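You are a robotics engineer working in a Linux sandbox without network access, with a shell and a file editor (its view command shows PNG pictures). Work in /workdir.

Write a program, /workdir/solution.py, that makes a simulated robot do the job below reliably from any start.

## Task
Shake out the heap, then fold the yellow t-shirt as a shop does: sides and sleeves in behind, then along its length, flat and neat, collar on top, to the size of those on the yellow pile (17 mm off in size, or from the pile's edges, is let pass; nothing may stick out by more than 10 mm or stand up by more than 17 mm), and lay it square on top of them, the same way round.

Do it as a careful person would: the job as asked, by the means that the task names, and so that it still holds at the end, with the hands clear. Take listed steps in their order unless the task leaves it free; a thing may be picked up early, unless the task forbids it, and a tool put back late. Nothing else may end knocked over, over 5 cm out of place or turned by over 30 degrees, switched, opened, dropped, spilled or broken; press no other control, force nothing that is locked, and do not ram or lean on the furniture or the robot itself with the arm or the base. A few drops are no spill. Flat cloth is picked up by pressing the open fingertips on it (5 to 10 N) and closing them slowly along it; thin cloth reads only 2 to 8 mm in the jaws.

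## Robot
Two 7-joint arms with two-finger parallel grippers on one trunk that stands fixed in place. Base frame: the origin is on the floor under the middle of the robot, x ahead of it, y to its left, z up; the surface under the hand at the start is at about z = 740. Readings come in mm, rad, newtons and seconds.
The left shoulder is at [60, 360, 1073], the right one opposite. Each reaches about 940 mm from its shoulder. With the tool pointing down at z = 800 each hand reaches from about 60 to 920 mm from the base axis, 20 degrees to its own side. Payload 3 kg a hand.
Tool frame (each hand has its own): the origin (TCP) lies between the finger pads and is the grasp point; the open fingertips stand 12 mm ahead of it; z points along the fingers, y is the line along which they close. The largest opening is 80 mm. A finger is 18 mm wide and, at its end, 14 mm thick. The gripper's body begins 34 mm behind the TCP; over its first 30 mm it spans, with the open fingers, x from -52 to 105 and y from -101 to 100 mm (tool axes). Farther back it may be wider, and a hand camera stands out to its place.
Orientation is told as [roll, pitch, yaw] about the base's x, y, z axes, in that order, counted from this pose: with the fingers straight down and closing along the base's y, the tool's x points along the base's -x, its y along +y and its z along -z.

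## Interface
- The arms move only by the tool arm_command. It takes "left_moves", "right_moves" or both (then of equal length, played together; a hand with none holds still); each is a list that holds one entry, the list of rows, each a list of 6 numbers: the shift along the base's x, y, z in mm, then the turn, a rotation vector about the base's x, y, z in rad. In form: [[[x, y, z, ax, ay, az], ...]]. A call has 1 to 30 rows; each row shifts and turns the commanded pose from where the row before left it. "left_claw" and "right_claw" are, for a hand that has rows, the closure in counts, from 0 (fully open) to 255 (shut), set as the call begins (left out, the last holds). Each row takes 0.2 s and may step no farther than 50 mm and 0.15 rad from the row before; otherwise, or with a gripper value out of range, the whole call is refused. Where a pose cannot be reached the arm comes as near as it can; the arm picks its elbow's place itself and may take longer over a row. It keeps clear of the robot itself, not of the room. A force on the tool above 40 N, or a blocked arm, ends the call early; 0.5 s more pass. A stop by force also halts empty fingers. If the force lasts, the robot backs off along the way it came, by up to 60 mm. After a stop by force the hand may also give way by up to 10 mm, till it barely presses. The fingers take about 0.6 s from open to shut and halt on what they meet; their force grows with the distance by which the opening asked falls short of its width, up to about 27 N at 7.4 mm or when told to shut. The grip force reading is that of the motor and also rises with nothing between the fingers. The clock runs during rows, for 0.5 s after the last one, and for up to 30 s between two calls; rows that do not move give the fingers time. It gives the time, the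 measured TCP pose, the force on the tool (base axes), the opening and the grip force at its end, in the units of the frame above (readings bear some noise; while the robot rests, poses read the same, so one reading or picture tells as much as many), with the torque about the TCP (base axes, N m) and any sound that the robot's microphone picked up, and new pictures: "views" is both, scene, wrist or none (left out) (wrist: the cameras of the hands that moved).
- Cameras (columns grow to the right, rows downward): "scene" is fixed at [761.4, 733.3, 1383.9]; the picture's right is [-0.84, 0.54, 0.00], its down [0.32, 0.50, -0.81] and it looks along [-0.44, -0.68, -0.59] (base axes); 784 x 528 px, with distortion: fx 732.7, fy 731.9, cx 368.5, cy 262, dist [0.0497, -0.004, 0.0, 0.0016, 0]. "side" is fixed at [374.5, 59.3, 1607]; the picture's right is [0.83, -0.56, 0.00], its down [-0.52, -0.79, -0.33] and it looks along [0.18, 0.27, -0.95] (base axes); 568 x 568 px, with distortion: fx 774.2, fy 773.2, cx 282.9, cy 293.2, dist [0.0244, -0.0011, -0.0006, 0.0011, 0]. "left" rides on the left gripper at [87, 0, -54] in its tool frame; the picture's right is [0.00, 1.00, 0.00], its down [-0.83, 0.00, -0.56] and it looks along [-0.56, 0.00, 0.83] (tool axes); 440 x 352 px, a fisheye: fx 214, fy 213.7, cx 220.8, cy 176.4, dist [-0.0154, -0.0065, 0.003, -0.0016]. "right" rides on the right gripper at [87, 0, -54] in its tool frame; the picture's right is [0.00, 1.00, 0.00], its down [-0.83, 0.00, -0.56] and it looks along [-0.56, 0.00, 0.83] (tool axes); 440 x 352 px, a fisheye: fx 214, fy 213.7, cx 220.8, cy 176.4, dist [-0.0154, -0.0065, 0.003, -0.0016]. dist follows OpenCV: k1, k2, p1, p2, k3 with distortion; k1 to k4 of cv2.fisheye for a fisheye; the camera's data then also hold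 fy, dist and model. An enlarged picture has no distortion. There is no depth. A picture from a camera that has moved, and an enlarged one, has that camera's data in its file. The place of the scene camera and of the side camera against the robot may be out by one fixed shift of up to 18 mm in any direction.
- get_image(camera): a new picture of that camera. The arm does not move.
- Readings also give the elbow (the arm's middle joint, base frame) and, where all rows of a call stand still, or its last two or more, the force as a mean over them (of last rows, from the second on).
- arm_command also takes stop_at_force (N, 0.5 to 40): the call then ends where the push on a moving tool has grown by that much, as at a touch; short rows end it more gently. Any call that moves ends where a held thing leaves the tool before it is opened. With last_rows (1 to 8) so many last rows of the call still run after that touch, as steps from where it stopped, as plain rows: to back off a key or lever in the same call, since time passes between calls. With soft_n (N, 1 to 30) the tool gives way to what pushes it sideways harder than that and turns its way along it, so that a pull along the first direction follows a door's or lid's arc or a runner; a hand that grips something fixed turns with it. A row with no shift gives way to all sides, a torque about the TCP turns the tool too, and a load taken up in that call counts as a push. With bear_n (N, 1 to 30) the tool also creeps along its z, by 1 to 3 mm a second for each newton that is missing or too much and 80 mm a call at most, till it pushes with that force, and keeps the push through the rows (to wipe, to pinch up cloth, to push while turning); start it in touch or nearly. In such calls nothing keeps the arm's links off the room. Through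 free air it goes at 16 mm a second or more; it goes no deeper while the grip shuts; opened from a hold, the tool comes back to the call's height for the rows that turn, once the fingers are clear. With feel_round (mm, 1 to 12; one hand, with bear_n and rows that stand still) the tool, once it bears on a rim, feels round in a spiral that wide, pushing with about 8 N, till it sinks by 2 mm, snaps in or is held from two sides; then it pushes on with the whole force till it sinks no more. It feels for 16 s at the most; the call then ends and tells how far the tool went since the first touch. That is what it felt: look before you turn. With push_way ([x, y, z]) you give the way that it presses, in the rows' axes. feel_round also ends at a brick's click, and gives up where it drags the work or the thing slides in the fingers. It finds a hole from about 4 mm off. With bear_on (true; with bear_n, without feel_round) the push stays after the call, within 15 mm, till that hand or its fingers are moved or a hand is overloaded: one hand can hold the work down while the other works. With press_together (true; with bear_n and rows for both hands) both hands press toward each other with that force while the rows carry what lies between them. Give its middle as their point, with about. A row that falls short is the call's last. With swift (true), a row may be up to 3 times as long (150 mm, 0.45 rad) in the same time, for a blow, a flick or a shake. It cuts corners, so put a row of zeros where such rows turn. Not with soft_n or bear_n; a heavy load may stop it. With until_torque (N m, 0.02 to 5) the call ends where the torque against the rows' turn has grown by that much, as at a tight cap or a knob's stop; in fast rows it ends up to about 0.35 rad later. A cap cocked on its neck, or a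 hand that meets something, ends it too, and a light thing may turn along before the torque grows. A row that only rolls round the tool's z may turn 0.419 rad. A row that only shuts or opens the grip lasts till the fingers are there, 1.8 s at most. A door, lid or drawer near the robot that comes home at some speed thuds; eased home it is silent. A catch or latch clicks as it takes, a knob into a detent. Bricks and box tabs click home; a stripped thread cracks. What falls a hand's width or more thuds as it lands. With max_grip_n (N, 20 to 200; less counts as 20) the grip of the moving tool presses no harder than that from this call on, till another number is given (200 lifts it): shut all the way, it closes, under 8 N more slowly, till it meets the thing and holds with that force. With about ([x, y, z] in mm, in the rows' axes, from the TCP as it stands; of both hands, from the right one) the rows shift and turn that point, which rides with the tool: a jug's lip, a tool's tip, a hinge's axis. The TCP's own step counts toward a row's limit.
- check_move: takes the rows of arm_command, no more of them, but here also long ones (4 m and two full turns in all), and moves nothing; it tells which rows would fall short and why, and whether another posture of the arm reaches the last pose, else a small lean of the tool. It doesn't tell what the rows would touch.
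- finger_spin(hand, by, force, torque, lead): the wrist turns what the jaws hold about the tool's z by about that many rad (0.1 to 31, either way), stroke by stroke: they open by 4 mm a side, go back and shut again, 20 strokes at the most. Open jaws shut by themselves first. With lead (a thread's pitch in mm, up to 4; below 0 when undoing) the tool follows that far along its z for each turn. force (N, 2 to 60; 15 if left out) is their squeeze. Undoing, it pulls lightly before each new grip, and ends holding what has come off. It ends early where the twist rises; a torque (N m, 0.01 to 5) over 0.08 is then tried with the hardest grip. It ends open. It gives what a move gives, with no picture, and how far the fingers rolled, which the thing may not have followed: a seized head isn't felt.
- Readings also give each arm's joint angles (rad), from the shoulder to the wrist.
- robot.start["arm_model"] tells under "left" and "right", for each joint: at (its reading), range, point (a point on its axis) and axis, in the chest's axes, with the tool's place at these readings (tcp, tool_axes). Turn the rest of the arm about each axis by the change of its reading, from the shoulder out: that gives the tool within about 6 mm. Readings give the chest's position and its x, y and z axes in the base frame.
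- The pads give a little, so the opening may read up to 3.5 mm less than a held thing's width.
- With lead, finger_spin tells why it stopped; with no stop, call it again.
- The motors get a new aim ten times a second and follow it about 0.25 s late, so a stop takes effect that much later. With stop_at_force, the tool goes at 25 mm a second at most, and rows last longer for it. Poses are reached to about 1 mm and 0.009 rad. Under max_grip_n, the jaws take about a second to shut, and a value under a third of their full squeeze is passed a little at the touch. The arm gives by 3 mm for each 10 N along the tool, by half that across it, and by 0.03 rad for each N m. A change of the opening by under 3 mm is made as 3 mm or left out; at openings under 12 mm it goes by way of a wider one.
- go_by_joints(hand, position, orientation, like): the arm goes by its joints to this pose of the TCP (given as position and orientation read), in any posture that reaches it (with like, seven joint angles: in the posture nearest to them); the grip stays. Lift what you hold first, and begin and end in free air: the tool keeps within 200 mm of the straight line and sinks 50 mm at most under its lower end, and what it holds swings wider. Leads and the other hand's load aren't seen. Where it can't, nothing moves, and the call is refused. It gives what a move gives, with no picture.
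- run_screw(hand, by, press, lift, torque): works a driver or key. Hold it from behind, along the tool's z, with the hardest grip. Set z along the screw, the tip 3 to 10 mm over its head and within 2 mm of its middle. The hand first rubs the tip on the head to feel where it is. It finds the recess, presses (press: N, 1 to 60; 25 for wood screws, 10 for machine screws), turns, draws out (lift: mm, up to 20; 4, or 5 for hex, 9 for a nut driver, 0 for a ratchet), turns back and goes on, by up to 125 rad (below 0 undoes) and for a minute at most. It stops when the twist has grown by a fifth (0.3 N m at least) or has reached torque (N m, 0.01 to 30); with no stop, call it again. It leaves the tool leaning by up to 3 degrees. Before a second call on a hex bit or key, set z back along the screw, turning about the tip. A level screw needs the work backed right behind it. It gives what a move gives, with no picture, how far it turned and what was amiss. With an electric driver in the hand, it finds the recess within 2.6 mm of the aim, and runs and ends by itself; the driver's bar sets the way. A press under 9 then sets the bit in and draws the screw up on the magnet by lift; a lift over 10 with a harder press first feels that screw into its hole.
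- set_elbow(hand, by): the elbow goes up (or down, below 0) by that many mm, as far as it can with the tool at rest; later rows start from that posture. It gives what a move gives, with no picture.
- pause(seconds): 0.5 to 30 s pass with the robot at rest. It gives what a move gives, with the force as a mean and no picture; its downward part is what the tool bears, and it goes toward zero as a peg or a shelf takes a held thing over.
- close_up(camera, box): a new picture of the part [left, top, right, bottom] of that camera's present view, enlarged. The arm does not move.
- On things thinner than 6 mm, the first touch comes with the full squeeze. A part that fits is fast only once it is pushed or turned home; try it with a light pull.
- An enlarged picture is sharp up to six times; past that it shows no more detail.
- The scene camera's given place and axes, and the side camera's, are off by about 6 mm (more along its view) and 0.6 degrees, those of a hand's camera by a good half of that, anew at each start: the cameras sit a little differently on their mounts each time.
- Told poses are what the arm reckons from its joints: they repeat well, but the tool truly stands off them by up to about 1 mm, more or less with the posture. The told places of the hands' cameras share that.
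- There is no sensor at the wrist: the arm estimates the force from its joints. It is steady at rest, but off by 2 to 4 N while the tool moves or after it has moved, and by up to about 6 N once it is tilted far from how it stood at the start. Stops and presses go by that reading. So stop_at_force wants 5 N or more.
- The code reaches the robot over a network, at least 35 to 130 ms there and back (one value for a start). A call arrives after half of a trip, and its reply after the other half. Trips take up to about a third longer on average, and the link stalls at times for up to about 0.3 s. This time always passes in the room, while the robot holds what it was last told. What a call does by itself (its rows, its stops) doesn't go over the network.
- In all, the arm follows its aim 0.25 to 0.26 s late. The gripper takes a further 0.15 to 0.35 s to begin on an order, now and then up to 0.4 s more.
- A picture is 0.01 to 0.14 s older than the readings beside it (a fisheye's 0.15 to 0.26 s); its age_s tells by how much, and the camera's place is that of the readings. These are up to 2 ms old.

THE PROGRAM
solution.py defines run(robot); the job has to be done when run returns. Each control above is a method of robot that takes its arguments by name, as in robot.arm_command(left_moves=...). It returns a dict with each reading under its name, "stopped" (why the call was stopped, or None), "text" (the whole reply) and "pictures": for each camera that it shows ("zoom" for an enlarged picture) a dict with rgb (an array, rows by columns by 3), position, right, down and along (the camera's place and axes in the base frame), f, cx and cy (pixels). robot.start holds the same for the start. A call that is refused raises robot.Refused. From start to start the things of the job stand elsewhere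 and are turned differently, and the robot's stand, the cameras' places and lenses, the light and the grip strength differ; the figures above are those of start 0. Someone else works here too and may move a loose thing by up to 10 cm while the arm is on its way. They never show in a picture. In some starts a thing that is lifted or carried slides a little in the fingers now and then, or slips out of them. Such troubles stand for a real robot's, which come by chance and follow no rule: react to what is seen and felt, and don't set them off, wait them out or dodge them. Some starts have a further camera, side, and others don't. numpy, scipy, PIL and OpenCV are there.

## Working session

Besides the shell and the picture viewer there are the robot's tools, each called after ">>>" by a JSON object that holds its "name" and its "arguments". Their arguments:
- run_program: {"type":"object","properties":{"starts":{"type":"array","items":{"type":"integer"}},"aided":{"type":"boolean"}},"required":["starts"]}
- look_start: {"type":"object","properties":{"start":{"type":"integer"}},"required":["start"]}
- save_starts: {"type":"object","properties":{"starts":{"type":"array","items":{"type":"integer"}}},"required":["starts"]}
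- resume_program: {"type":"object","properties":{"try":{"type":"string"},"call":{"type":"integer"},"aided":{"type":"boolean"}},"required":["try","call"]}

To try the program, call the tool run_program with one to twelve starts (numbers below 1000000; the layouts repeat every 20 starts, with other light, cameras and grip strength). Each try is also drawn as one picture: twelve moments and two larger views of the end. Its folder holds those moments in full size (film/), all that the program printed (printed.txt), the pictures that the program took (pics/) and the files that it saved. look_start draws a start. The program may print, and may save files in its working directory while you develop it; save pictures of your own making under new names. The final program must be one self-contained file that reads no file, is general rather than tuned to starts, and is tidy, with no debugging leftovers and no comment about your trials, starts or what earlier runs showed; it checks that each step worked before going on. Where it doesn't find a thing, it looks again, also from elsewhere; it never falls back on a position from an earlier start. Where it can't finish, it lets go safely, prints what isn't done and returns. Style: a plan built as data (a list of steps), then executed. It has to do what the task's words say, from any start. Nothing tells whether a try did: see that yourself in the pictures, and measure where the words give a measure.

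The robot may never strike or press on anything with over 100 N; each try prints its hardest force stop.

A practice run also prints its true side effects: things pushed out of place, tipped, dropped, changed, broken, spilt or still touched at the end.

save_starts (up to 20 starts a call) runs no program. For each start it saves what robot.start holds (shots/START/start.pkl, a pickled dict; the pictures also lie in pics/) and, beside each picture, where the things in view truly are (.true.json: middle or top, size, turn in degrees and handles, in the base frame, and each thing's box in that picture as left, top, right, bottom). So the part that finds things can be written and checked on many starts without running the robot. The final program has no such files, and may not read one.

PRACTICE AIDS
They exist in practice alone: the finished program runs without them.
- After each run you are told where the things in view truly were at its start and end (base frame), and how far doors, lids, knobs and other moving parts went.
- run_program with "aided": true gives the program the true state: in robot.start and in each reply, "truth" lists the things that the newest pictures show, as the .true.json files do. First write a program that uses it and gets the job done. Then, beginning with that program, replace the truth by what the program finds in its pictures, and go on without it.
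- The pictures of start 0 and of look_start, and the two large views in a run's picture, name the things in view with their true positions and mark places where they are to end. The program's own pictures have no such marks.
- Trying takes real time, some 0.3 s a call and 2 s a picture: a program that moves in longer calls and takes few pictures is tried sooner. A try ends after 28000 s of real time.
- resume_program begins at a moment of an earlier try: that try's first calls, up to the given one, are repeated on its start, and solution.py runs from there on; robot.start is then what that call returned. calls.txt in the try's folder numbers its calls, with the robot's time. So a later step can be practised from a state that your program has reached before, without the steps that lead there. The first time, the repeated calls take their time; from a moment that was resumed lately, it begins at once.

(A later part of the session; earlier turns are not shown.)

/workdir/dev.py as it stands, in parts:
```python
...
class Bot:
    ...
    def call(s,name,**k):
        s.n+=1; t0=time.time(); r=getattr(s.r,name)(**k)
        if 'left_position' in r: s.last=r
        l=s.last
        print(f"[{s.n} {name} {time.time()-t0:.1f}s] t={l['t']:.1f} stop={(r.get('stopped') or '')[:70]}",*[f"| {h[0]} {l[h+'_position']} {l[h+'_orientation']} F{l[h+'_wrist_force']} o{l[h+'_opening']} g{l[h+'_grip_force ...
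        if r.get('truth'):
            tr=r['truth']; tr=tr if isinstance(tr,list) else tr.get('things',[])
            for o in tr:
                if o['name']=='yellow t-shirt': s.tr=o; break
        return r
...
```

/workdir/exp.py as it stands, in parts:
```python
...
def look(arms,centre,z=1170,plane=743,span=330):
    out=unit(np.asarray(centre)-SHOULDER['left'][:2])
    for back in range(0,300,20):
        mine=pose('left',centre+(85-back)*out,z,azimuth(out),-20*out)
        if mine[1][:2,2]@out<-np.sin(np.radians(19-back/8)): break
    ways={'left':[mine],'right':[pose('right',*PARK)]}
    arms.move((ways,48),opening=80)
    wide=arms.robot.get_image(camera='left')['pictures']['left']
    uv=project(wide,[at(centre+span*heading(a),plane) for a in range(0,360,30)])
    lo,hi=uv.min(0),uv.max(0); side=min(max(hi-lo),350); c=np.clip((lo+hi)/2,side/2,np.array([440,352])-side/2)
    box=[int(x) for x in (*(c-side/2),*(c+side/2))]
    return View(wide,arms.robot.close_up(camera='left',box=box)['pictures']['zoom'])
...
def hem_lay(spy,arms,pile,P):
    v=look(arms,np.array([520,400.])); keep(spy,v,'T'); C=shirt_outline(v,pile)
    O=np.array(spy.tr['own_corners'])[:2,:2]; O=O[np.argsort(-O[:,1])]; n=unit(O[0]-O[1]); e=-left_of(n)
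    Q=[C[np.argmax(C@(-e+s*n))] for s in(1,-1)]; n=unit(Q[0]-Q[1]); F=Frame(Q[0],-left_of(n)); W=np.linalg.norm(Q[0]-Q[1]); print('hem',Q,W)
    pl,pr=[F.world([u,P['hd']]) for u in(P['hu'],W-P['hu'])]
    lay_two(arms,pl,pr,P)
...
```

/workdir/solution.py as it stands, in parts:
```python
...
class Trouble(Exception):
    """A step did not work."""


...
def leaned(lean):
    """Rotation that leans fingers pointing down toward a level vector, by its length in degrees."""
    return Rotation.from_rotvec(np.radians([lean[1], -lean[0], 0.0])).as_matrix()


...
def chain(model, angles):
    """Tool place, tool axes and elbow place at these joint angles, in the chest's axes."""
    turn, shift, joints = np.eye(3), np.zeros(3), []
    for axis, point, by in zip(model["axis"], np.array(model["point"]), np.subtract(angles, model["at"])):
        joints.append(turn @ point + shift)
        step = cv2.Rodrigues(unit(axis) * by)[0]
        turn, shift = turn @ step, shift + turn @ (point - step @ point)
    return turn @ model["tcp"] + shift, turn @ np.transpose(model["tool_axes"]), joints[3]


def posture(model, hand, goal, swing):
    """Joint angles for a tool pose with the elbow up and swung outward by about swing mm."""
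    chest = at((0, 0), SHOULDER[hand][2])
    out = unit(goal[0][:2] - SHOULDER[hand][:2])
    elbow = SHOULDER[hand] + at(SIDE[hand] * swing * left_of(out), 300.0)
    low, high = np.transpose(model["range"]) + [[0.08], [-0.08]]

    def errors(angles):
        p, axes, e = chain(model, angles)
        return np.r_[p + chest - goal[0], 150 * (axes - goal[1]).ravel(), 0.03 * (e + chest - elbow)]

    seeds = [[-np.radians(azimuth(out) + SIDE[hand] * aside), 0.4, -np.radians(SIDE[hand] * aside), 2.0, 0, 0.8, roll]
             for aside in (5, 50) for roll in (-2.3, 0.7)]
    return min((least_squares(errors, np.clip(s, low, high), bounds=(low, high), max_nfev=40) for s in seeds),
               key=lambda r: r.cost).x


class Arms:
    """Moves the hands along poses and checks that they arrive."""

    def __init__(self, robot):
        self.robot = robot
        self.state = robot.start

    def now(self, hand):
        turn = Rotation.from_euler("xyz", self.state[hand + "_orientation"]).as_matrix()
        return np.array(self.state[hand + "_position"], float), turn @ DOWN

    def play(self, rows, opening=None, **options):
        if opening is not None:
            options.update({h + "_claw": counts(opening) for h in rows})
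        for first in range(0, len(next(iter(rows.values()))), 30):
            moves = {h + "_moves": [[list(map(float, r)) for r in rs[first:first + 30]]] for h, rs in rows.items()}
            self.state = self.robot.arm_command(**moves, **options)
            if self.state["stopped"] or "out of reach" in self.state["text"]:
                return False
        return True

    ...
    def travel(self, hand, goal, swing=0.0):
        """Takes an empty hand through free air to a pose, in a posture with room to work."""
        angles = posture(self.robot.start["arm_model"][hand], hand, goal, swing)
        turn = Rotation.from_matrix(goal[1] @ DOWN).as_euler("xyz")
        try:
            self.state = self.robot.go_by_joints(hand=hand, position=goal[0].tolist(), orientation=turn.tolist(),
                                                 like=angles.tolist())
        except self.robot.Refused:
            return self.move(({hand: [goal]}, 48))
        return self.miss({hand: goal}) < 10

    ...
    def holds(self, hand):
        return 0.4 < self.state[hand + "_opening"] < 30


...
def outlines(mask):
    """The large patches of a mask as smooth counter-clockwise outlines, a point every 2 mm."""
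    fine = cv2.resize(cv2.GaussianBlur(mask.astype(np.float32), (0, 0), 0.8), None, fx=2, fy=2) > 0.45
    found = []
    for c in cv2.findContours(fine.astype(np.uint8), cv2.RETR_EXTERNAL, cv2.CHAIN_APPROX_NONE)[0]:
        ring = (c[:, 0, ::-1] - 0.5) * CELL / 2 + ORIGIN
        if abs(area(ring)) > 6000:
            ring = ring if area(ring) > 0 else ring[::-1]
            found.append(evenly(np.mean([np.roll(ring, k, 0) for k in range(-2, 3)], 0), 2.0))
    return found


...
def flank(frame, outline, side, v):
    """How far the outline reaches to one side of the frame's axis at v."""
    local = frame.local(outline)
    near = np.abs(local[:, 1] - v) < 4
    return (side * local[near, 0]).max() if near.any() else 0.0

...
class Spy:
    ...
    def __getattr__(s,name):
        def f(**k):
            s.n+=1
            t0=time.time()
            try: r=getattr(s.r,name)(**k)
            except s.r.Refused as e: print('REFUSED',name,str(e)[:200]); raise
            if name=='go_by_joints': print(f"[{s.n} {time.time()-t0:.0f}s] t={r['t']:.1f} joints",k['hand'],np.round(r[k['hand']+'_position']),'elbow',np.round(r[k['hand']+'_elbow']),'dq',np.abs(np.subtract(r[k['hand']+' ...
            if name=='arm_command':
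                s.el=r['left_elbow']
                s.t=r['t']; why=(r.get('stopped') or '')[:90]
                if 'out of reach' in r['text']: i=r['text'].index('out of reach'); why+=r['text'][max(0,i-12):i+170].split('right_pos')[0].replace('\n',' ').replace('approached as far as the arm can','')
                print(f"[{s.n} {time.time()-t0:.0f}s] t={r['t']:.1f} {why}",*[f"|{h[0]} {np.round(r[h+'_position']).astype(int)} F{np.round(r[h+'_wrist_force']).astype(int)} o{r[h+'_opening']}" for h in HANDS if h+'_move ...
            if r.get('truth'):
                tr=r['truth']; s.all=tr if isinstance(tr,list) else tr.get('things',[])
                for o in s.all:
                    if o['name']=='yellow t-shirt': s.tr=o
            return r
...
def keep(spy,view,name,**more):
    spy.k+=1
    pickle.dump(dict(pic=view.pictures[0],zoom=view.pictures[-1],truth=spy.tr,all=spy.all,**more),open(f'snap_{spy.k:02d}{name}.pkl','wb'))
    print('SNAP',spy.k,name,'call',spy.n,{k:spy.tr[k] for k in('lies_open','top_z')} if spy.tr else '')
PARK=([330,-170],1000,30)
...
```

View /workdir/tmp/w.png

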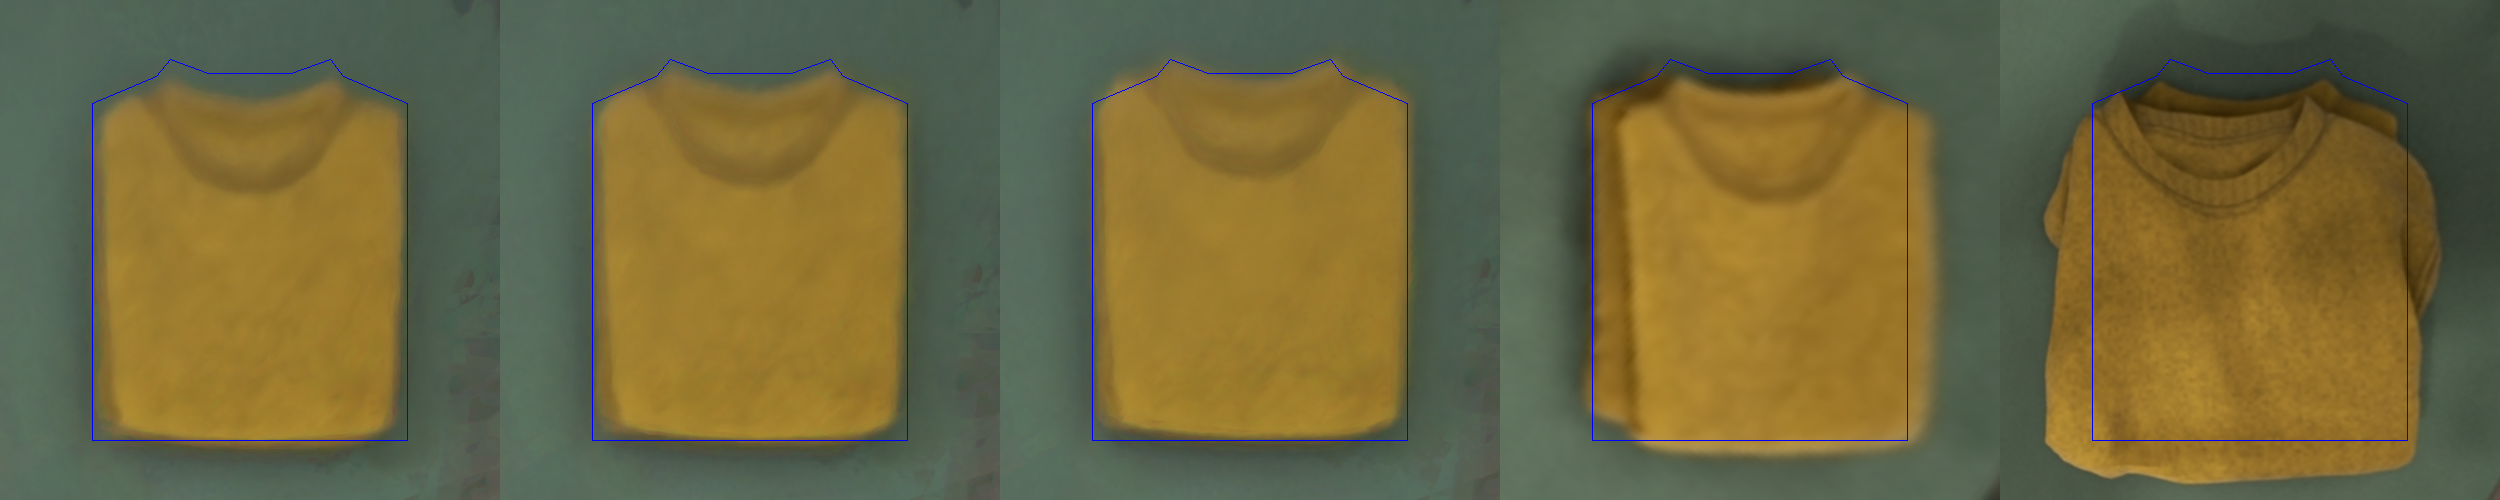

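```bash
cd /workdir; mkdir -p old; cp core.py exp.py harness.py old/; cat > core.py <<'E'
"""Shakes out a t-shirt, folds it as a shop does and lays it on the pile.

Lengths are in mm and angles in degrees. Cloth is taken by closing the fingertips along it, and
the left hand's camera looks down on the result after every move.
"""
import cv2
import numpy as np
from scipy.optimize import least_squares
from scipy.spatial import cKDTree
from scipy.spatial.transform import Rotation

HANDS = ("left", "right")
SIDE = {"left": 1, "right": -1}
SHOULDER = {"left": np.array([60.0, 360.0, 1073.0]), "right": np.array([60.0, -360.0, 1073.0])}
DOWN = np.diag([-1.0, 1.0, -1.0])
STILL = [0.0] * 6
TABLE = 740.0
TABLE_EDGE = 246.0
CLOTH = TABLE + 3
PILE_TOP = TABLE + 42
PILE_RIM = PILE_TOP - 8
PINCH_Z = TABLE + 14.3


class Trouble(Exception):
    """A step did not work."""


def need(ok, why):
    if not ok:
        raise Trouble(why)


# ---------------------------------------------------------------- plane geometry

def unit(v):
    return np.asarray(v, float) / max(np.linalg.norm(v), 1e-9)


def apart(a, b):
    return np.linalg.norm(np.subtract(a, b), axis=-1)


def heading(degrees):
    return np.array([np.cos(np.radians(degrees)), np.sin(np.radians(degrees))])


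def azimuth(v):
    v = np.asarray(v)
    return np.degrees(np.arctan2(v[..., 1], v[..., 0]))


def left_of(v):
    return np.array([-v[1], v[0]])


def wrap(degrees, about=0.0, period=360.0):
    return about + (degrees - about + period / 2) % period - period / 2


def at(xy, z):
    xy = np.asarray(xy, float)
    return np.concatenate([xy, np.full(xy.shape[:-1] + (1,), float(z))], -1)


class Frame:
    """Place of a shape on the table: v runs along it, u to its right."""

    def __init__(self, origin, along):
        self.origin, self.v = np.asarray(origin, float), unit(along)
        self.u = -left_of(self.v)

    def world(self, uv):
        return self.origin + np.asarray(uv, float) @ [self.u, self.v]

    def local(self, xy):
        return (np.asarray(xy, float) - self.origin) @ np.array([self.u, self.v]).T


def mirrored(half):
    half = np.array(half, float)
    return np.vstack([half, half[::-1] * [-1, 1]])


def evenly(polygon, step):
    ring = np.vstack([polygon, polygon[:1]])
    run = np.r_[0, np.cumsum(apart(ring[1:], ring[:-1]))]
    s = np.arange(0, run[-1], step)
    return np.stack([np.interp(s, run, ring[:, k]) for k in range(2)], -1)


def area(outline):
    return cv2.contourArea(outline.astype(np.float32), True)


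def middle(outline):
    m = cv2.moments(outline.astype(np.float32))
    return np.array([m["m10"], m["m01"]]) / m["m00"]


SHIRT = mirrored([[161, 0], [161, 258], [198, 250], [250, 322], [135, 395], [56, 430], [50, 442], [25, 433]])
BODY = np.array([p for p in evenly(SHIRT, 8.0) if p[1] < 235 or abs(p[0]) < 130])
FOLDED = mirrored([[30, -115], [78, -111], [86, -103], [91, 20], [91, 78], [84, 87], [58, 93], [48, 104], [25, 96]])


# ---------------------------------------------------------------- arms

def radius(hand, xy):
    return apart(xy, SHOULDER[hand][:2])


def outward(hand, xy):
    return unit(np.asarray(xy) - SHOULDER[hand][:2])


def leaned(lean):
    """Rotation that leans fingers pointing down toward a level vector, by its length in degrees."""
    return Rotation.from_rotvec(np.radians([lean[1], -lean[0], 0.0])).as_matrix()


def wrist_reach(hand, p, fingers):
    out = at(outward(hand, p[:2]), 0.0)
    side = unit(out - fingers * (out @ fingers))
    return np.linalg.norm(p - 210 * fingers - 88 * side - SHOULDER[hand])


def pose(hand, xy, z, yaw, lean=(0.0, 0.0)):
    """Tool pose; the fingers lean as far as a distant or a cramped place calls for."""
    p, out = at(xy, z), outward(hand, xy)
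    cramped = np.clip((280 - radius(hand, xy)) / 3.5, 0, 20) * np.clip((1000 - z) / 150, 0, 1)
    for extra in range(0, 42, 2):
        tilt = leaned(np.asarray(lean) + (extra - cramped) * out)
        if wrist_reach(hand, p, -tilt[:, 2]) < 703:
            break
    return p, tilt @ Rotation.from_euler("z", yaw, degrees=True).as_matrix() @ DOWN


def easy_yaw(hand, xy, line, turn=0.0):
    """The yaw with the jaws closing along line that leaves the wrist most room for a later turn."""
    return wrap(azimuth(line) - 90, azimuth(outward(hand, xy)) - 45 * SIDE[hand] - turn / 2, 180)


def counts(opening):
    return int(round(255 * (1 - opening / 80)))


def difference(a, b):
    return np.r_[b[0] - a[0], Rotation.from_matrix(b[1] @ a[1].T).as_rotvec()]


def spaced(stations, step):
    """Evenly timed stations along a list of them, the first left out. A station is {hand: pose}."""
    legs = [{h: difference(a[h], b[h]) for h in b} for a, b in zip(stations, stations[1:])]
    cost = [max(max(np.linalg.norm(d[:3]) / step, np.linalg.norm(d[3:]) / 0.13, 1e-6) for d in leg.values())
            for leg in legs]
    clock = np.r_[0, np.cumsum(cost)]
    out = []
    for t in np.linspace(0, clock[-1], int(np.ceil(clock[-1])) + 1)[1:]:
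        i = min(np.searchsorted(clock, t, side="right") - 1, len(cost) - 1)
        part = (t - clock[i]) / cost[i]
        out.append({h: (stations[i][h][0] + part * d[:3],
                        Rotation.from_rotvec(part * d[3:]).as_matrix() @ stations[i][h][1])
                    for h, d in legs[i].items()})
    return out


def chain(model, angles):
    """Tool place, tool axes and elbow place at these joint angles, in the chest's axes."""
    turn, shift, joints = np.eye(3), np.zeros(3), []
    for axis, point, by in zip(model["axis"], np.array(model["point"]), np.subtract(angles, model["at"])):
        joints.append(turn @ point + shift)
        step = cv2.Rodrigues(unit(axis) * by)[0]
        turn, shift = turn @ step, shift + turn @ (point - step @ point)
    return turn @ model["tcp"] + shift, turn @ np.transpose(model["tool_axes"]), joints[3]


def posture(model, hand, goal, swing):
    """Joint angles for a tool pose with the elbow up and swung outward by about swing mm."""
    chest = at((0, 0), SHOULDER[hand][2])
    out = outward(hand, goal[0][:2])
    elbow = SHOULDER[hand] + at(SIDE[hand] * swing * left_of(out), 300.0)
    low, high = np.transpose(model["range"]) + [[0.08], [-0.08]]

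    def errors(angles):
        p, axes, e = chain(model, angles)
        return np.r_[p + chest - goal[0], 150 * (axes - goal[1]).ravel(), 0.03 * (e + chest - elbow)]

    seeds = [[-np.radians(azimuth(out) + SIDE[hand] * aside), 0.4, -np.radians(SIDE[hand] * aside), 2.0, 0, 0.8,
              SIDE[hand] * roll] for aside in (5, 50) for roll in (-2.3, 0.7)]
    fits = (least_squares(errors, np.clip(s, low, high), bounds=(low, high), max_nfev=40) for s in seeds)
    return min(fits, key=lambda r: r.cost).x


class Arms:
    """Moves the hands along poses and checks that they arrive."""

    def __init__(self, robot):
        self.robot = robot
        self.state = robot.start

    def now(self, hand):
        turn = Rotation.from_euler("xyz", self.state[hand + "_orientation"]).as_matrix()
        return np.array(self.state[hand + "_position"], float), turn @ DOWN

    def play(self, rows, opening=None, **options):
        """Runs each hand's rows; False if they were cut short."""
        if opening is not None:
            options.update({h + "_claw": counts(opening) for h in rows})
        for first in range(0, len(next(iter(rows.values()))), 30):
            moves = {h + "_moves": [[list(map(float, r)) for r in rs[first:first + 30]]] for h, rs in rows.items()}
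            self.state = self.robot.arm_command(**moves, **options)
            if self.state["stopped"] or "out of reach" in self.state["text"]:
                return False
        return True

    def miss(self, station):
        gaps = [difference(self.now(h), p) for h, p in station.items()]
        return max(np.linalg.norm(d[:3]) + 100 * np.linalg.norm(d[3:]) for d in gaps)

    def move(self, *legs, **options):
        """Each leg is (stations, mm per row). True if the hands got to the last station."""
        hands = list(legs[0][0][0])
        path = [{h: self.now(h) for h in hands}]
        for stations, step in legs:
            path += spaced([path[-1], *stations], step)
        for _ in range(4):
            rows = {h: [difference(a[h], b[h]) for a, b in zip(path, path[1:])] for h in hands}
            if self.play(rows, **options) or self.state["stopped"]:
                break
            k = min(int(np.argmin([self.miss(s) for s in path])) + 1, len(path) - 1)
            here = {h: self.now(h) for h in hands}
            path = [here, *spaced([here, path[k]], 40), *path[k + 1:]]
        return self.miss(path[-1]) < 12

    def travel(self, hand, goal, swing=0.0):
        """Takes an empty hand through free air to a pose, in a posture with room to work."""
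        if self.miss({hand: goal}) < 5:
            return True
        angles = posture(self.robot.start["arm_model"][hand], hand, goal, swing)
        turn = Rotation.from_matrix(goal[1] @ DOWN).as_euler("xyz")
        try:
            self.state = self.robot.go_by_joints(hand=hand, position=goal[0].tolist(), orientation=turn.tolist(),
                                                 like=angles.tolist())
        except self.robot.Refused:
            return self.move(([{hand: goal}], 48))
        return self.miss({hand: goal}) < 12

    def grip(self, hands, opening):
        self.play({h: [STILL] for h in hands}, opening)

    def holds(self, hands):
        return all(0.5 < self.state[h + "_opening"] < 25 for h in hands)

    def rise(self, hands, z=900.0, **options):
        self.move(([{h: (at(self.now(h)[0][:2], max(z, self.now(h)[0][2])), self.now(h)[1]) for h in hands}], 45),
                  **options)

    def let_go(self):
        """Opens the hands, lower down if they still hold cloth, and takes them up."""
        for hand in HANDS:
            if self.state[hand + "_opening"] < 70:
                p, axes = self.now(hand)
                if self.holds([hand]) and p[2] > 870:
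                    self.move(([{hand: (at(p[:2], 870), axes)}], 40))
                self.grip([hand], 50)
        self.rise(HANDS, 930)
        self.grip(HANDS, 80)


# ---------------------------------------------------------------- sight

CELL = 2.0
ORIGIN = np.array([TABLE_EDGE - 4, -200.0])
GRID = np.stack(np.meshgrid(np.arange(ORIGIN[0], 980, CELL), np.arange(ORIGIN[1], 860, CELL), indexing="ij"), -1)


def project(camera, points):
    d = np.asarray(points, float) - camera["position"]
    x, y, z = d @ camera["right"], d @ camera["down"], d @ camera["along"]
    if camera.get("model") == "fisheye":
        r = np.hypot(x, y) + 1e-9
        angle = np.arctan2(r, z)
        scale = angle * np.polyval([*camera["dist"][::-1], 1.0], angle ** 2) / r
    else:
        scale = 1 / np.maximum(z, 1.0)
    return np.stack([x * scale * camera["f"] + camera["cx"],
                     y * scale * camera.get("fy", camera["f"]) + camera["cy"]], -1)


class View:
    """A wide picture and enlarged parts of it, read on level planes."""

    def __init__(self, *pictures):
        self.pictures = list(pictures)
        self.eye = np.asarray(pictures[0]["position"], float)

    def colours(self, xy, z):
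        out = np.zeros(xy.shape[:-1] + (3,), np.float32)
        for picture in self.pictures:
            uv = project(picture, at(xy, z)).astype(np.float32)
            size = np.array(picture["rgb"].shape[1::-1])
            inside = np.all((uv >= 1) & (uv <= size - 2), -1)
            out[inside] = cv2.remap(np.asarray(picture["rgb"], np.float32), uv, None, cv2.INTER_LINEAR)[inside]
        return out

    def yellow(self, z):
        r, g, b = np.moveaxis(cv2.GaussianBlur(self.colours(GRID, z), (0, 0), 0.7) + 4, -1, 0)
        return (((r - b) > 0.3 * (r + b)) & (r > 0.98 * g)).astype(np.uint8)

    def dips(self, lines, gap):
        """For each of a row of lines on the cloth, how much darker it is than those gap lines away."""
        shade = np.log(self.colours(lines, CLOTH)[..., :2].sum(-1) + 8)
        return np.median((shade[2 * gap:] + shade[:-2 * gap]) / 2 - shade[gap:-gap], axis=1)


def filled(polygon):
    mask = np.zeros(GRID.shape[:2], np.uint8)
    return cv2.fillPoly(mask, [np.round((polygon - ORIGIN) / CELL)[:, ::-1].astype(np.int32)], 1)


def outlines(mask, least=4000):
    """The large patches of a mask as smooth counter-clockwise outlines, a point every 2 mm."""
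    fine = cv2.resize(cv2.GaussianBlur(mask.astype(np.float32), (0, 0), 0.8), None, fx=2, fy=2) > 0.45
    found = []
    for c in cv2.findContours(fine.astype(np.uint8), cv2.RETR_EXTERNAL, cv2.CHAIN_APPROX_NONE)[0]:
        ring = (c[:, 0, ::-1] - 0.5) * CELL / 2 + ORIGIN
        if abs(area(ring)) > least:
            ring = ring if area(ring) > 0 else ring[::-1]
            found.append(evenly(np.mean([np.roll(ring, k, 0) for k in range(-2, 3)], 0), 2.0))
    return found


def refit(frame, points, outline):
    """The frame moved a little, so that these of its points lie on the outline, and their gaps."""
    tree, centre = cKDTree(outline), points.mean(0)
    start = frame.world(centre)

    def moved(x):
        turned = Frame(start + x[:2] - 100, heading(azimuth(frame.v) + x[2] - 100))
        return Frame(turned.world(-centre), turned.v)

    fit = least_squares(lambda x: tree.query(moved(x).world(points))[0], [100.0] * 3, loss="cauchy", f_scale=4.0,
                        diff_step=4e-3, max_nfev=30)
    return moved(fit.x), fit.fun


def fit_shape(points, outline):
    """The frame in which the points of a shape lie best on an outline, and their gaps."""
    inside = filled(outline)
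    depth = cv2.distanceTransform(inside, cv2.DIST_L2, 3)
    gap = np.minimum(depth + cv2.distanceTransform(1 - inside, cv2.DIST_L2, 3), 8)
    places = np.argwhere(depth[::4, ::4] >= min(35, depth[::4, ::4].max())) * 4
    centre, tries = (points.min(0) + points.max(0)) / 2, []
    for angle in range(0, 360, 6):
        ring = np.round(Frame((0, 0), heading(angle)).world(points[::2] - centre) / CELL).astype(int)
        cells = np.clip(places[:, None] + ring, 0, np.array(gap.shape) - 1)
        cost = gap[cells[..., 0], cells[..., 1]].mean(1)
        placed = Frame(ORIGIN + CELL * places[np.argmin(cost)], heading(angle))
        tries.append((cost.min(), Frame(placed.world(-centre), placed.v)))
    fits = [refit(frame, points, outline) for _, frame in sorted(tries, key=lambda t: t[0])[:6]]
    return min(fits, key=lambda fit: np.log1p((fit[1] / 4) ** 2).sum())


def flank(frame, outline, side, v):
    """How far the outline reaches to one side of the frame's axis at v."""
    local = frame.local(outline)
    near = np.abs(local[:, 1] - v) < 4
    return (side * local[near, 0]).max() if near.any() else 0.0


def end(frame, outline, way, u):
    """The v at which the outline ends, one way along the frame, at u."""
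    local = frame.local(outline)
    near = np.abs(local[:, 0] - u) < max(4, np.abs(local[:, 0] - u).min() + 1)
    return way * (way * local[near, 1]).max()


def extreme(outline, way):
    return outline[np.argmax(outline @ way)]


def pointing(outline, tip):
    """The way in which a tip of the outline points."""
    i = int(np.argmin(apart(outline, tip)))
    way = unit(outline[(i + 20) % len(outline)] - outline[i - 20])
    return -left_of(way)


def corners(outline):
    turn = wrap(azimuth(np.roll(outline, -18, 0) - outline) - azimuth(outline - np.roll(outline, 18, 0)))
    peak = np.max([np.roll(turn, k) for k in range(-12, 13)], 0)
    return np.flatnonzero((turn == peak) & (turn > 45))


def find_hem(view, outline):
    """Frame at the middle of a hem that lies flat, v into the shirt, or None."""
    found, count = [], len(outline)
    for i in corners(outline):
        for j in corners(outline):
            width = apart(outline[i], outline[j])
            if not 260 < width < 350:
                continue
            frame = Frame((outline[i] + outline[j]) / 2, left_of(outline[j] - outline[i]))
            edge = outline[(i + np.arange((j - i) % count)) % count]
            sides = frame.local(outline[np.array([i - 40, i - 75, j + 40, j + 75]) % count])
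            skew = np.abs(np.abs(sides[:, 0]) - width / 2) / np.maximum(sides[:, 1], 1)
            if np.abs(frame.local(edge)[:, 1]).max() < 28 and skew.max() < 0.7:
                stitch = view.dips(edge[12:-12] + np.arange(6, 34)[:, None, None] * frame.v, 6).max()
                found.append((stitch, frame))
                print("hem?", frame.origin, int(azimuth(frame.v)), int(width), skew, round(stitch, 3))
    stitch, frame = max(found, key=lambda f: f[0], default=(0, None))
    return frame if stitch > P["stitch"] else None


def neckline(view, shirt):
    """How clearly the deep neckline of the shirt's front shows."""
    u = np.linspace(-32, 32, 33)
    arcs = np.stack([np.stack([u, v + u ** 2 / 75], -1) for v in np.arange(358, 402, 0.5)])
    return view.dips(shirt.world(arcs), 8).max()


def clearance(pile, points):
    """Distance of points from the pile."""
    return np.linalg.norm(np.maximum(np.abs(pile.local(points)) - [100, 120], 0), axis=-1)
E
cat > logic.py <<'E'


# ---------------------------------------------------------------- the job

class Job:
    """What is known so far."""

    def __init__(self, robot):
        self.robot, self.arms = robot, Arms(robot)
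        self.pile = None        # middle of the pile's top shirt, v toward its collar
        self.place = None       # where the shirt is to lie for folding
        self.shirt = None       # middle of the shirt's hem, v toward its collar
        self.view = self.outline = None
        self.press = 0.0        # how much lower than usual the fingertips go

    def look(self, centre, z=1170.0):
        out = outward("left", centre)
        for back in range(0, 300, 20):
            eye = pose("left", centre + (85 - back) * out, z, azimuth(out), -20 * out)
            if eye[1][:2, 2] @ out < -np.sin(np.radians(19 - back / 8)):
                break
        self.arms.rise(HANDS, 880, opening=80)
        self.arms.travel("right", pose("right", (330, -170), 1000, 30))
        need(self.arms.travel("left", eye), "the camera could not be brought over the table")
        self.view = View(self.robot.get_image(camera="left")["pictures"]["left"])

    def enlarge(self, points, z):
        wide = self.view.pictures[0]
        uv, size = project(wide, at(points, z)), np.array(wide["rgb"].shape[1::-1])
        side = min(np.ptp(uv, axis=0).max() + 16, size.min() - 2)
        centre = np.clip((uv.min(0) + uv.max(0)) / 2, side / 2, size - side / 2)
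        box = [int(x) for x in (*(centre - side / 2), *(centre + side / 2))]
        self.view.pictures.append(self.robot.close_up(camera="left", box=box)["pictures"]["zoom"])

    def beside_pile(self, z):
        """Outlines of the yellow cloth that is not the pile."""
        box = self.pile.world([[u, v] for u in (-112, 112) for v in (-132, 132)])
        eye = self.view.eye
        top = eye[:2] + (box - eye[:2]) * (eye[2] - z) / (eye[2] - PILE_TOP)
        hidden = cv2.convexHull(np.vstack([box, top]).astype(np.float32))[:, 0]
        return outlines(self.view.yellow(z) * (1 - filled(hidden)))

    def see_shirt(self, centre=(520, 400), z=1170.0, plane=CLOTH):
        for spot in (centre, (450, 250), (600, 550)):
            self.look(np.array(spot, float), z)
            if self.beside_pile(plane):
                self.enlarge(max(self.beside_pile(plane), key=area), plane)
                self.outline = max(self.beside_pile(plane), key=area)
                return
        raise Trouble("the shirt is not in sight")

    def free_y(self):
        """The y beyond which the table is clear of the pile."""
        return max(self.pile.world([[u, v] for u in (-100, 100) for v in (-120, 120)])[:, 1].max(), 110)


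def piles_in_view(job):
    fits = [fit_shape(evenly(FOLDED, 6.0), o) for o in outlines(job.view.yellow(PILE_RIM), 20000)]
    return sorted(((np.mean(gaps < 6), frame) for frame, gaps in fits), key=lambda f: -f[0])


def measure_pile(job, guess):
    job.look(guess, 1060)
    job.enlarge([guess + 190 * heading(a) for a in range(0, 360, 45)], PILE_RIM)
    for share, frame in piles_in_view(job):
        print("pile?", frame.origin, round(azimuth(frame.v), 1), round(share, 2))
        if share > 0.6 and apart(frame.origin, guess) < 140:
            job.pile = frame
            return True
    return False


def find_pile(job):
    if job.pile is not None:
        return
    for spot in ((600, 130), (650, -30), (520, 400)):
        job.look(np.array(spot, float))
        if any(measure_pile(job, frame.origin) for _, frame in piles_in_view(job)):
            return
    raise Trouble("the pile was not found")


def room(place, pile):
    """Margins by which a shirt in this place is clear and every grip on it is within reach."""
    edge = place.world(evenly(SHIRT, 25.0))
    hem, sleeve, start, finish = place.world([[-147, 14], [-235, 305], [-64, 10], [-64, 415]])
    return np.array([clearance(pile, edge).min() - 15, edge[:, 0].min() - TABLE_EDGE,
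                     785 - radius("right", hem), 860 - radius("right", start), 860 - radius("right", finish),
                     radius("left", sleeve) - 255, radius("left", finish) - 225,
                     785 - radius("left", place.world([147, 14]))])


def choose_place(pile):
    def shortfall(x):
        return np.r_[np.maximum(30 - room(Frame(x[:2], -heading(x[2])), pile), 0), 0.2 * (x[2] + 28)]

    x = least_squares(shortfall, [700.0, 310.0, -28.0], diff_step=1e-3).x
    return Frame(x[:2], -heading(x[2]))


# ---------------------------------------------------------------- pinching

def reachable(job, left, right):
    return (225 < radius("left", left) < 850 and radius("right", right) < 850 and radius("left", right) > 200
            and apart(left, right) > 220 and -15 < wrap(azimuth(left - right), 90) < 200
            and min(left[0], right[0]) > TABLE_EDGE and clearance(job.pile, [left, right]).min() > 10)


def closing_line(hand, xy, line):
    """Where the fingers have to lean, they close across the lean, so that both tips bear."""
    upright = pose(hand, xy, PINCH_Z, 0)[1][2, 2] < -0.9995
    return line if upright else left_of(outward(hand, xy))


def pinch(job, grips, opening, z=PINCH_Z, creep=None):
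    """Takes cloth with each hand; grips is {hand: (place, yaw, lean)}."""
    arms, hands = job.arms, list(grips)

    def level(above):
        station = {}
        for hand, (xy, yaw, lean) in grips.items():
            upright = -pose(hand, xy, z, yaw, lean)[1][2, 2]
            lift = 12 * (upright - 1) + 7 * np.sqrt(max(1 - upright ** 2, 0))
            station[hand] = pose(hand, xy, z + lift - job.press + above, yaw, lean)
        return station

    for hand, (p, axes) in level(135).items():
        aside = unit(p - level(135)[hands[hands.index(hand) - 1]][0]) * 40
        swing = {"left": 170, "right": 60}[hand] * (len(hands) - 1)
        need(arms.travel(hand, (p + aside, axes), swing), "a hand could not get over the cloth")
    need(arms.move(([level(50), level(14)], 40), ([level(0)], 8), opening=opening), "a hand could not get to the cloth")
    if creep is None:
        arms.grip(hands, 0)
    else:
        arms.play({h: [[*creep / 2, 0, 0, 0, 0]] * 2 + [STILL] * 2 for h in hands}, 0)
    job.press = 0.0 if arms.holds(hands) else min(job.press + 1.2, 2.4)
    need(arms.holds(hands), "the fingers closed on nothing")


class Pair:
    """Both hands holding cloth, moved as the ends of a bar."""

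    def __init__(self, job, left, right, lines, final, opening=52, z=PINCH_Z, vee=0.0, creep=None):
        self.arms = job.arms
        self.centre, self.width = (left + right) / 2, apart(left, right)
        self.angle = wrap(azimuth(left - right), 90)
        self.yaw, grips = {}, {}
        for hand, xy, line in zip(HANDS, (left, right), lines):
            if vee:
                self.yaw[hand] = self.angle - 90 - 90 * SIDE[hand]
            else:
                self.yaw[hand] = easy_yaw(hand, xy, closing_line(hand, xy, line), final - self.angle)
            grips[hand] = xy, self.yaw[hand], -SIDE[hand] * vee * heading(self.angle)
        self.vee = vee
        pinch(job, grips, opening, z, creep)

    def station(self, centre, z, angle=None, lean=(0.0, 0.0)):
        angle = self.angle if angle is None else angle
        return {h: pose(h, centre + s * self.width / 2 * heading(angle), z, self.yaw[h] + angle - self.angle,
                        np.asarray(lean) - s * self.vee * heading(angle)) for h, s in SIDE.items()}

    def go(self, *legs):
        need(self.arms.move(*legs), "the hands were stopped on their way")
        need(self.arms.holds(HANDS), "the cloth slipped out of a hand")

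    def hoist(self, centre, z, angle):
        way = [self.station(self.centre + (centre - self.centre) * f, 830 + (z - 830) * min(1, 1.25 * f),
                            self.angle + (angle - self.angle) * f) for f in np.linspace(0, 1, 7)]
        self.go((way, 48))

    def stretch(self, widest, angle):
        rows = int((widest - self.width) / 10)
        if rows > 0:
            self.arms.play({h: [[*(5 * s * heading(angle)), 0, 0, 0, 0]] * rows for h, s in SIDE.items()},
                           stop_at_force=6)
            taut = bool(self.arms.state["stopped"])
            self.width = apart(self.arms.now("left")[0], self.arms.now("right")[0]) - 15 * taut

    def shake(self, way):
        swing = np.r_[70 * way, -40, 0, 0, 0]
        self.arms.play({h: [swing, -swing] * 2 for h in HANDS}, swift=True)

    def lay(self, finish, way, length, angle, z):
        """Lowers the hanging cloth while the hands move along way, so that it trails behind them."""
        path = [(-length - 70, length + 40), (10 - length, length - 30), (10 - 0.7 * length, 0.6 * length),
                (-90, 65), (0, z - TABLE)]
        stations = [self.station(finish + along * way, TABLE + height, angle) for along, height in path]
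        self.go((stations[:1], 48), (stations[1:], 40))

    def release(self, opening=46):
        self.arms.play({h: [STILL, STILL, [0, 0, 30, 0, 0, 0], [0, 0, 45, 0, 0, 0], [0, 0, 48, 0, 0, 0]]
                        for h in HANDS}, opening)

    def ends(self):
        return [self.arms.now(h)[0][:2] for h in HANDS]


def tip_grip(outline, tip):
    way = pointing(outline, tip)
    return tip - 16 * way, left_of(way)


def take_tips(job, left, right, final):
    places, lines = zip(*(tip_grip(job.outline, tip) for tip in (left, right)))
    return Pair(job, *places, lines, final)


def tips_reachable(job, left, right):
    return reachable(job, *(tip_grip(job.outline, tip)[0] for tip in (left, right)))


# ---------------------------------------------------------------- shaking out

def hang(job, tip):
    """Shakes the shirt by one tip and draws it out on the table."""
    arms = job.arms
    xy, line = tip_grip(job.outline, tip)
    yaw = easy_yaw("left", xy, closing_line("left", xy, line))
    pinch(job, {"left": (xy, yaw, (0, 0))}, 52)
    first, last = np.array([470, job.free_y() + 60]), np.array([520, job.free_y() + 480])

    def way(*points):
        return [{"left": pose("left", p, z, yaw)} for p, z in points]

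    need(arms.move((way((xy, 900), (first + [10, 70], 1290)), 48)), "the shirt could not be lifted")
    arms.play({"left": [[0, 0, -100, 0, 0, 0], [0, 0, 100, 0, 0, 0]] * 2}, swift=True)
    need(arms.holds(["left"]), "the shirt slipped out of the hand")
    path = [(first + (last - first) * f, z) for f, z in ((0, 1190), (0.25, 1030), (0.65, 850), (1, 765))]
    need(arms.move((way(*path), 48)), "the shirt could not be laid down")
    arms.grip(["left"], 60)
    return "hung", last


def spread(job, left, right):
    """Shakes the shirt by two tips and lays it with these tips away from the robot."""
    pair = take_tips(job, left, right, 90)
    widest = min(pair.width + 70, 480)
    centre = np.array([390, job.free_y() + 35 + widest / 2])
    pair.hoist(centre, 1190, 90)
    pair.stretch(widest, 90)
    pair.shake(heading(0))
    pair.lay(np.array([610, job.free_y() + 35 + pair.width / 2]), heading(0), 320, 90, 775)
    pair.release()
    return "spread", *pair.ends()


def trail_hem(job, left, right):
    """Shakes the shirt by its sleeves and lays it with the hem away from the robot."""
    place = job.place
    angle = wrap(azimuth(place.u), 90)
    pair = take_tips(job, left, right, angle)
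    pair.hoist(place.world([0, 150]), 1130, angle)
    pair.stretch(min(pair.width + 90, 470), angle)
    pair.shake(place.v)
    pair.lay(place.world([0, 325]), place.v, 305, angle, 765)
    pair.release()
    return "spread", *pair.ends()


def turn_sleeves(job, left, right):
    """Puts the sleeves down one behind the other, where the hands can swap them."""
    pair = take_tips(job, left, right, 10)
    pair.width = 385
    y = job.free_y() + 12
    pair.hoist(np.array([410, y + 215]), 1130, 55)
    path = (((440, y + 135), 960, 35), ((475, y + 45), 820, 17), ((480, y), 765, 10))
    pair.go(([pair.station(np.array(centre, float), z, angle) for centre, z, angle in path], 40))
    pair.release()
    return "turned", *pair.ends()


def hem_grips(job, hem):
    ends = [extreme(job.outline[np.abs(hem.local(job.outline)[:, 1]) < 60], s * hem.u - hem.v) for s in (1, -1)]
    along = unit(ends[0] - ends[1])
    return [p - 15 * s * along + 15 * left_of(along) for p, s in zip(ends, (1, -1))]


def lay_flat(job, left, right):
    """Shakes the shirt by the corners of its hem and lays it in its place."""
    place = job.place
    angle = wrap(azimuth(place.u), 90)
    pair = Pair(job, left, right, [left - right] * 2, angle, 44)
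    pair.width = max(pair.width, 290)
    pair.hoist(place.world([0, 370]), 1215, angle)
    pair.shake(place.v)
    pair.lay(place.world([0, 15]), -place.v, 425, angle, 757)
    pair.release(44)
    return "spread", *pair.ends()


def lies_flat(job):
    """Frame of the shirt if it lies spread out whole, else None."""
    if area(job.outline) < 0.78 * area(SHIRT):
        return None
    frame, gaps = fit_shape(BODY, job.outline)
    print("flat?", frame.origin, round(azimuth(frame.v)), round(np.mean(gaps < 10), 2), round(np.mean(gaps < 18), 2))
    return frame if np.mean(gaps < 18) > 0.85 else None


def face_up(job, shirt):
    collar = Frame(shirt.world([0, end(shirt, job.outline, 1, 0) - 433]), shirt.v)
    job.enlarge(collar.world([[-80, 330], [80, 330], [-80, 450], [80, 450]]), CLOTH)
    return neckline(job.view, collar) > P["neck"]


def sleeves(job, frame):
    """The outermost tips of the sleeves, the one at the frame's right first."""
    upper = job.outline[frame.local(job.outline)[:, 1] > 190]
    if len(upper) < 10:
        return []
    return [extreme(upper, s * frame.u + 0.15 * frame.v) for s in (1, -1)]


def next_move(job, last):
    """The move that opens the shirt further, with its grips; None once it lies ready for folding."""
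    outline, options = job.outline, []

    def either(move, tips):
        for left, right in sorted((tips, tips[::-1]), key=lambda t: t[1][1]) if tips else ():
            if tips_reachable(job, left, right):
                options.append((move, left, right))

    def held(ends):
        way = unit(ends[0] - ends[1])
        near = [outline[apart(outline, p) < apart(outline, p).min() + 55] for p in ends]
        return [extreme(part, s * way) for part, s in zip(near, (1, -1))]

    if last[0] == "turned" and tips_reachable(job, *held(last[1:])[::-1]):
        return trail_hem, *held(last[1:])[::-1]

    shirt, hem = lies_flat(job), find_hem(job.view, outline)
    if shirt is not None and face_up(job, shirt):
        either(turn_sleeves, sleeves(job, shirt))
    elif shirt is not None and hem is not None and last[0] == "laid" and room(shirt, job.pile).min() > -15:
        job.shirt = shirt
        return None
    if hem is not None and reachable(job, *hem_grips(job, hem)):
        options.append((lay_flat, *hem_grips(job, hem)))
    for frame in (shirt, hem):
        if frame is not None:
            either(trail_hem, sleeves(job, frame))

    tip = outline[np.argmax(apart(outline, middle(outline)))]
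    if last[0] == "hung":
        first = outline[np.argmax(apart(outline, outline[np.argmax(apart(outline, last[1]))]))]
        tip = outline[np.argmax(apart(outline, first))]
        if apart(first, tip) > 300:
            either(spread, [first, tip])
    elif last[0] in ("spread", "laid"):
        ends = held(last[1:])
        tip = outline[np.argmax(np.abs((outline - ends[0]) @ left_of(unit(ends[0] - ends[1]))))]
        if area(outline) > 0.5 * area(SHIRT):
            for kept in sorted(ends, key=lambda p: -apart(p, tip)):
                either(trail_hem if apart(kept, tip) > 400 else spread, [kept, tip])
    return options[0] if options else (hang, tip)


def shake_out(job):
    last = ("heap",)
    for _ in range(P["moves"]):
        job.see_shirt()
        job.place = choose_place(job.pile)
        move = next_move(job, last)
        if move is None:
            return
        print("MOVE", move[0].__name__, *move[1:], "area", round(area(job.outline) / area(SHIRT), 2))
        try:
            last = move[0](job, *move[1:])
            if move[0] is lay_flat:
                last = ("laid", *last[1:])
        except Trouble as trouble:
            print("Trying again:", trouble)
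            job.arms.let_go()
            last = last if "nothing" in str(trouble) and job.press < 2 else ("heap",)
    raise Trouble("the shirt did not come to lie flat")


# ---------------------------------------------------------------- folding

def fold_over(job, start, finish, z1):
    """Turns cloth over with the left hand, along an arch."""
    arms, way = job.arms, unit(finish - start)
    yaw = easy_yaw("left", start, left_of(way) if P["along"] else way)
    creep = way * P["w"] / 2 if P["creep"] else None
    pinch(job, {"left": (start, yaw, (0, 0))}, P["w"], creep=creep)
    job.robot.get_image(camera="left")
    start = start + (0 if creep is None else creep)
    height = P["peak"] * apart(start, finish) / 2
    arch = [{"left": pose("left", start + (finish - start) * (1 - np.cos(t)) / 2,
                          PINCH_Z + (z1 - PINCH_Z) * t / np.pi + height * np.sin(t), yaw, -way * P["tout"] * t / np.pi)}
            for t in np.linspace(0, np.pi, 11)[1:]]
    need(arms.move((arch, 30)) and arms.holds(["left"]), "the cloth slipped out of the hand")
    arms.play({"left": [STILL, [*(way * 12), 10, 0, 0, 0], [*(way * 5), 45, 0, 0, 0]]}, 30)


def profile(job, side, places):
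    return np.array([flank(job.shirt, job.outline, side, v) for v in places])


def fold_side(job, side):
    for part in "hs":
        shirt, outline = job.shirt, job.outline
        if part == "h":
            v = end(shirt, outline, -1, side * 130) + P["hv"]
            half, rise, z1, span = P["hhalf"], P["hdv"], 763, (40, 90, 140)
        else:
            local = shirt.local(outline)
            local = local[(local[:, 1] > 200) & (local[:, 1] < 380)]
            v = np.clip(local[np.argmax(side * local[:, 0]), 1] - 10, 275, 300)
            half, rise, z1, span = P["shalf"], P["sdv"], 768 if side > 0 else 776, (260, 310, 360)
        if side < 0:
            half += np.clip({"h": 88, "s": 92}[part] - profile(job, 1, span).mean(), -10, 10)
        u = flank(shirt, outline, side, v) - P["d"]
        print("fold", side, part, round(u), round(v), "half", round(half))
        still = shirt.local(outline)[::3]
        still = still[(side * still[:, 0] < 65) | ((part == "h") & (still[:, 1] > 410))]
        fold_over(job, shirt.world([side * u, v]), shirt.world([side * (2 * half - u), v + rise]), z1)
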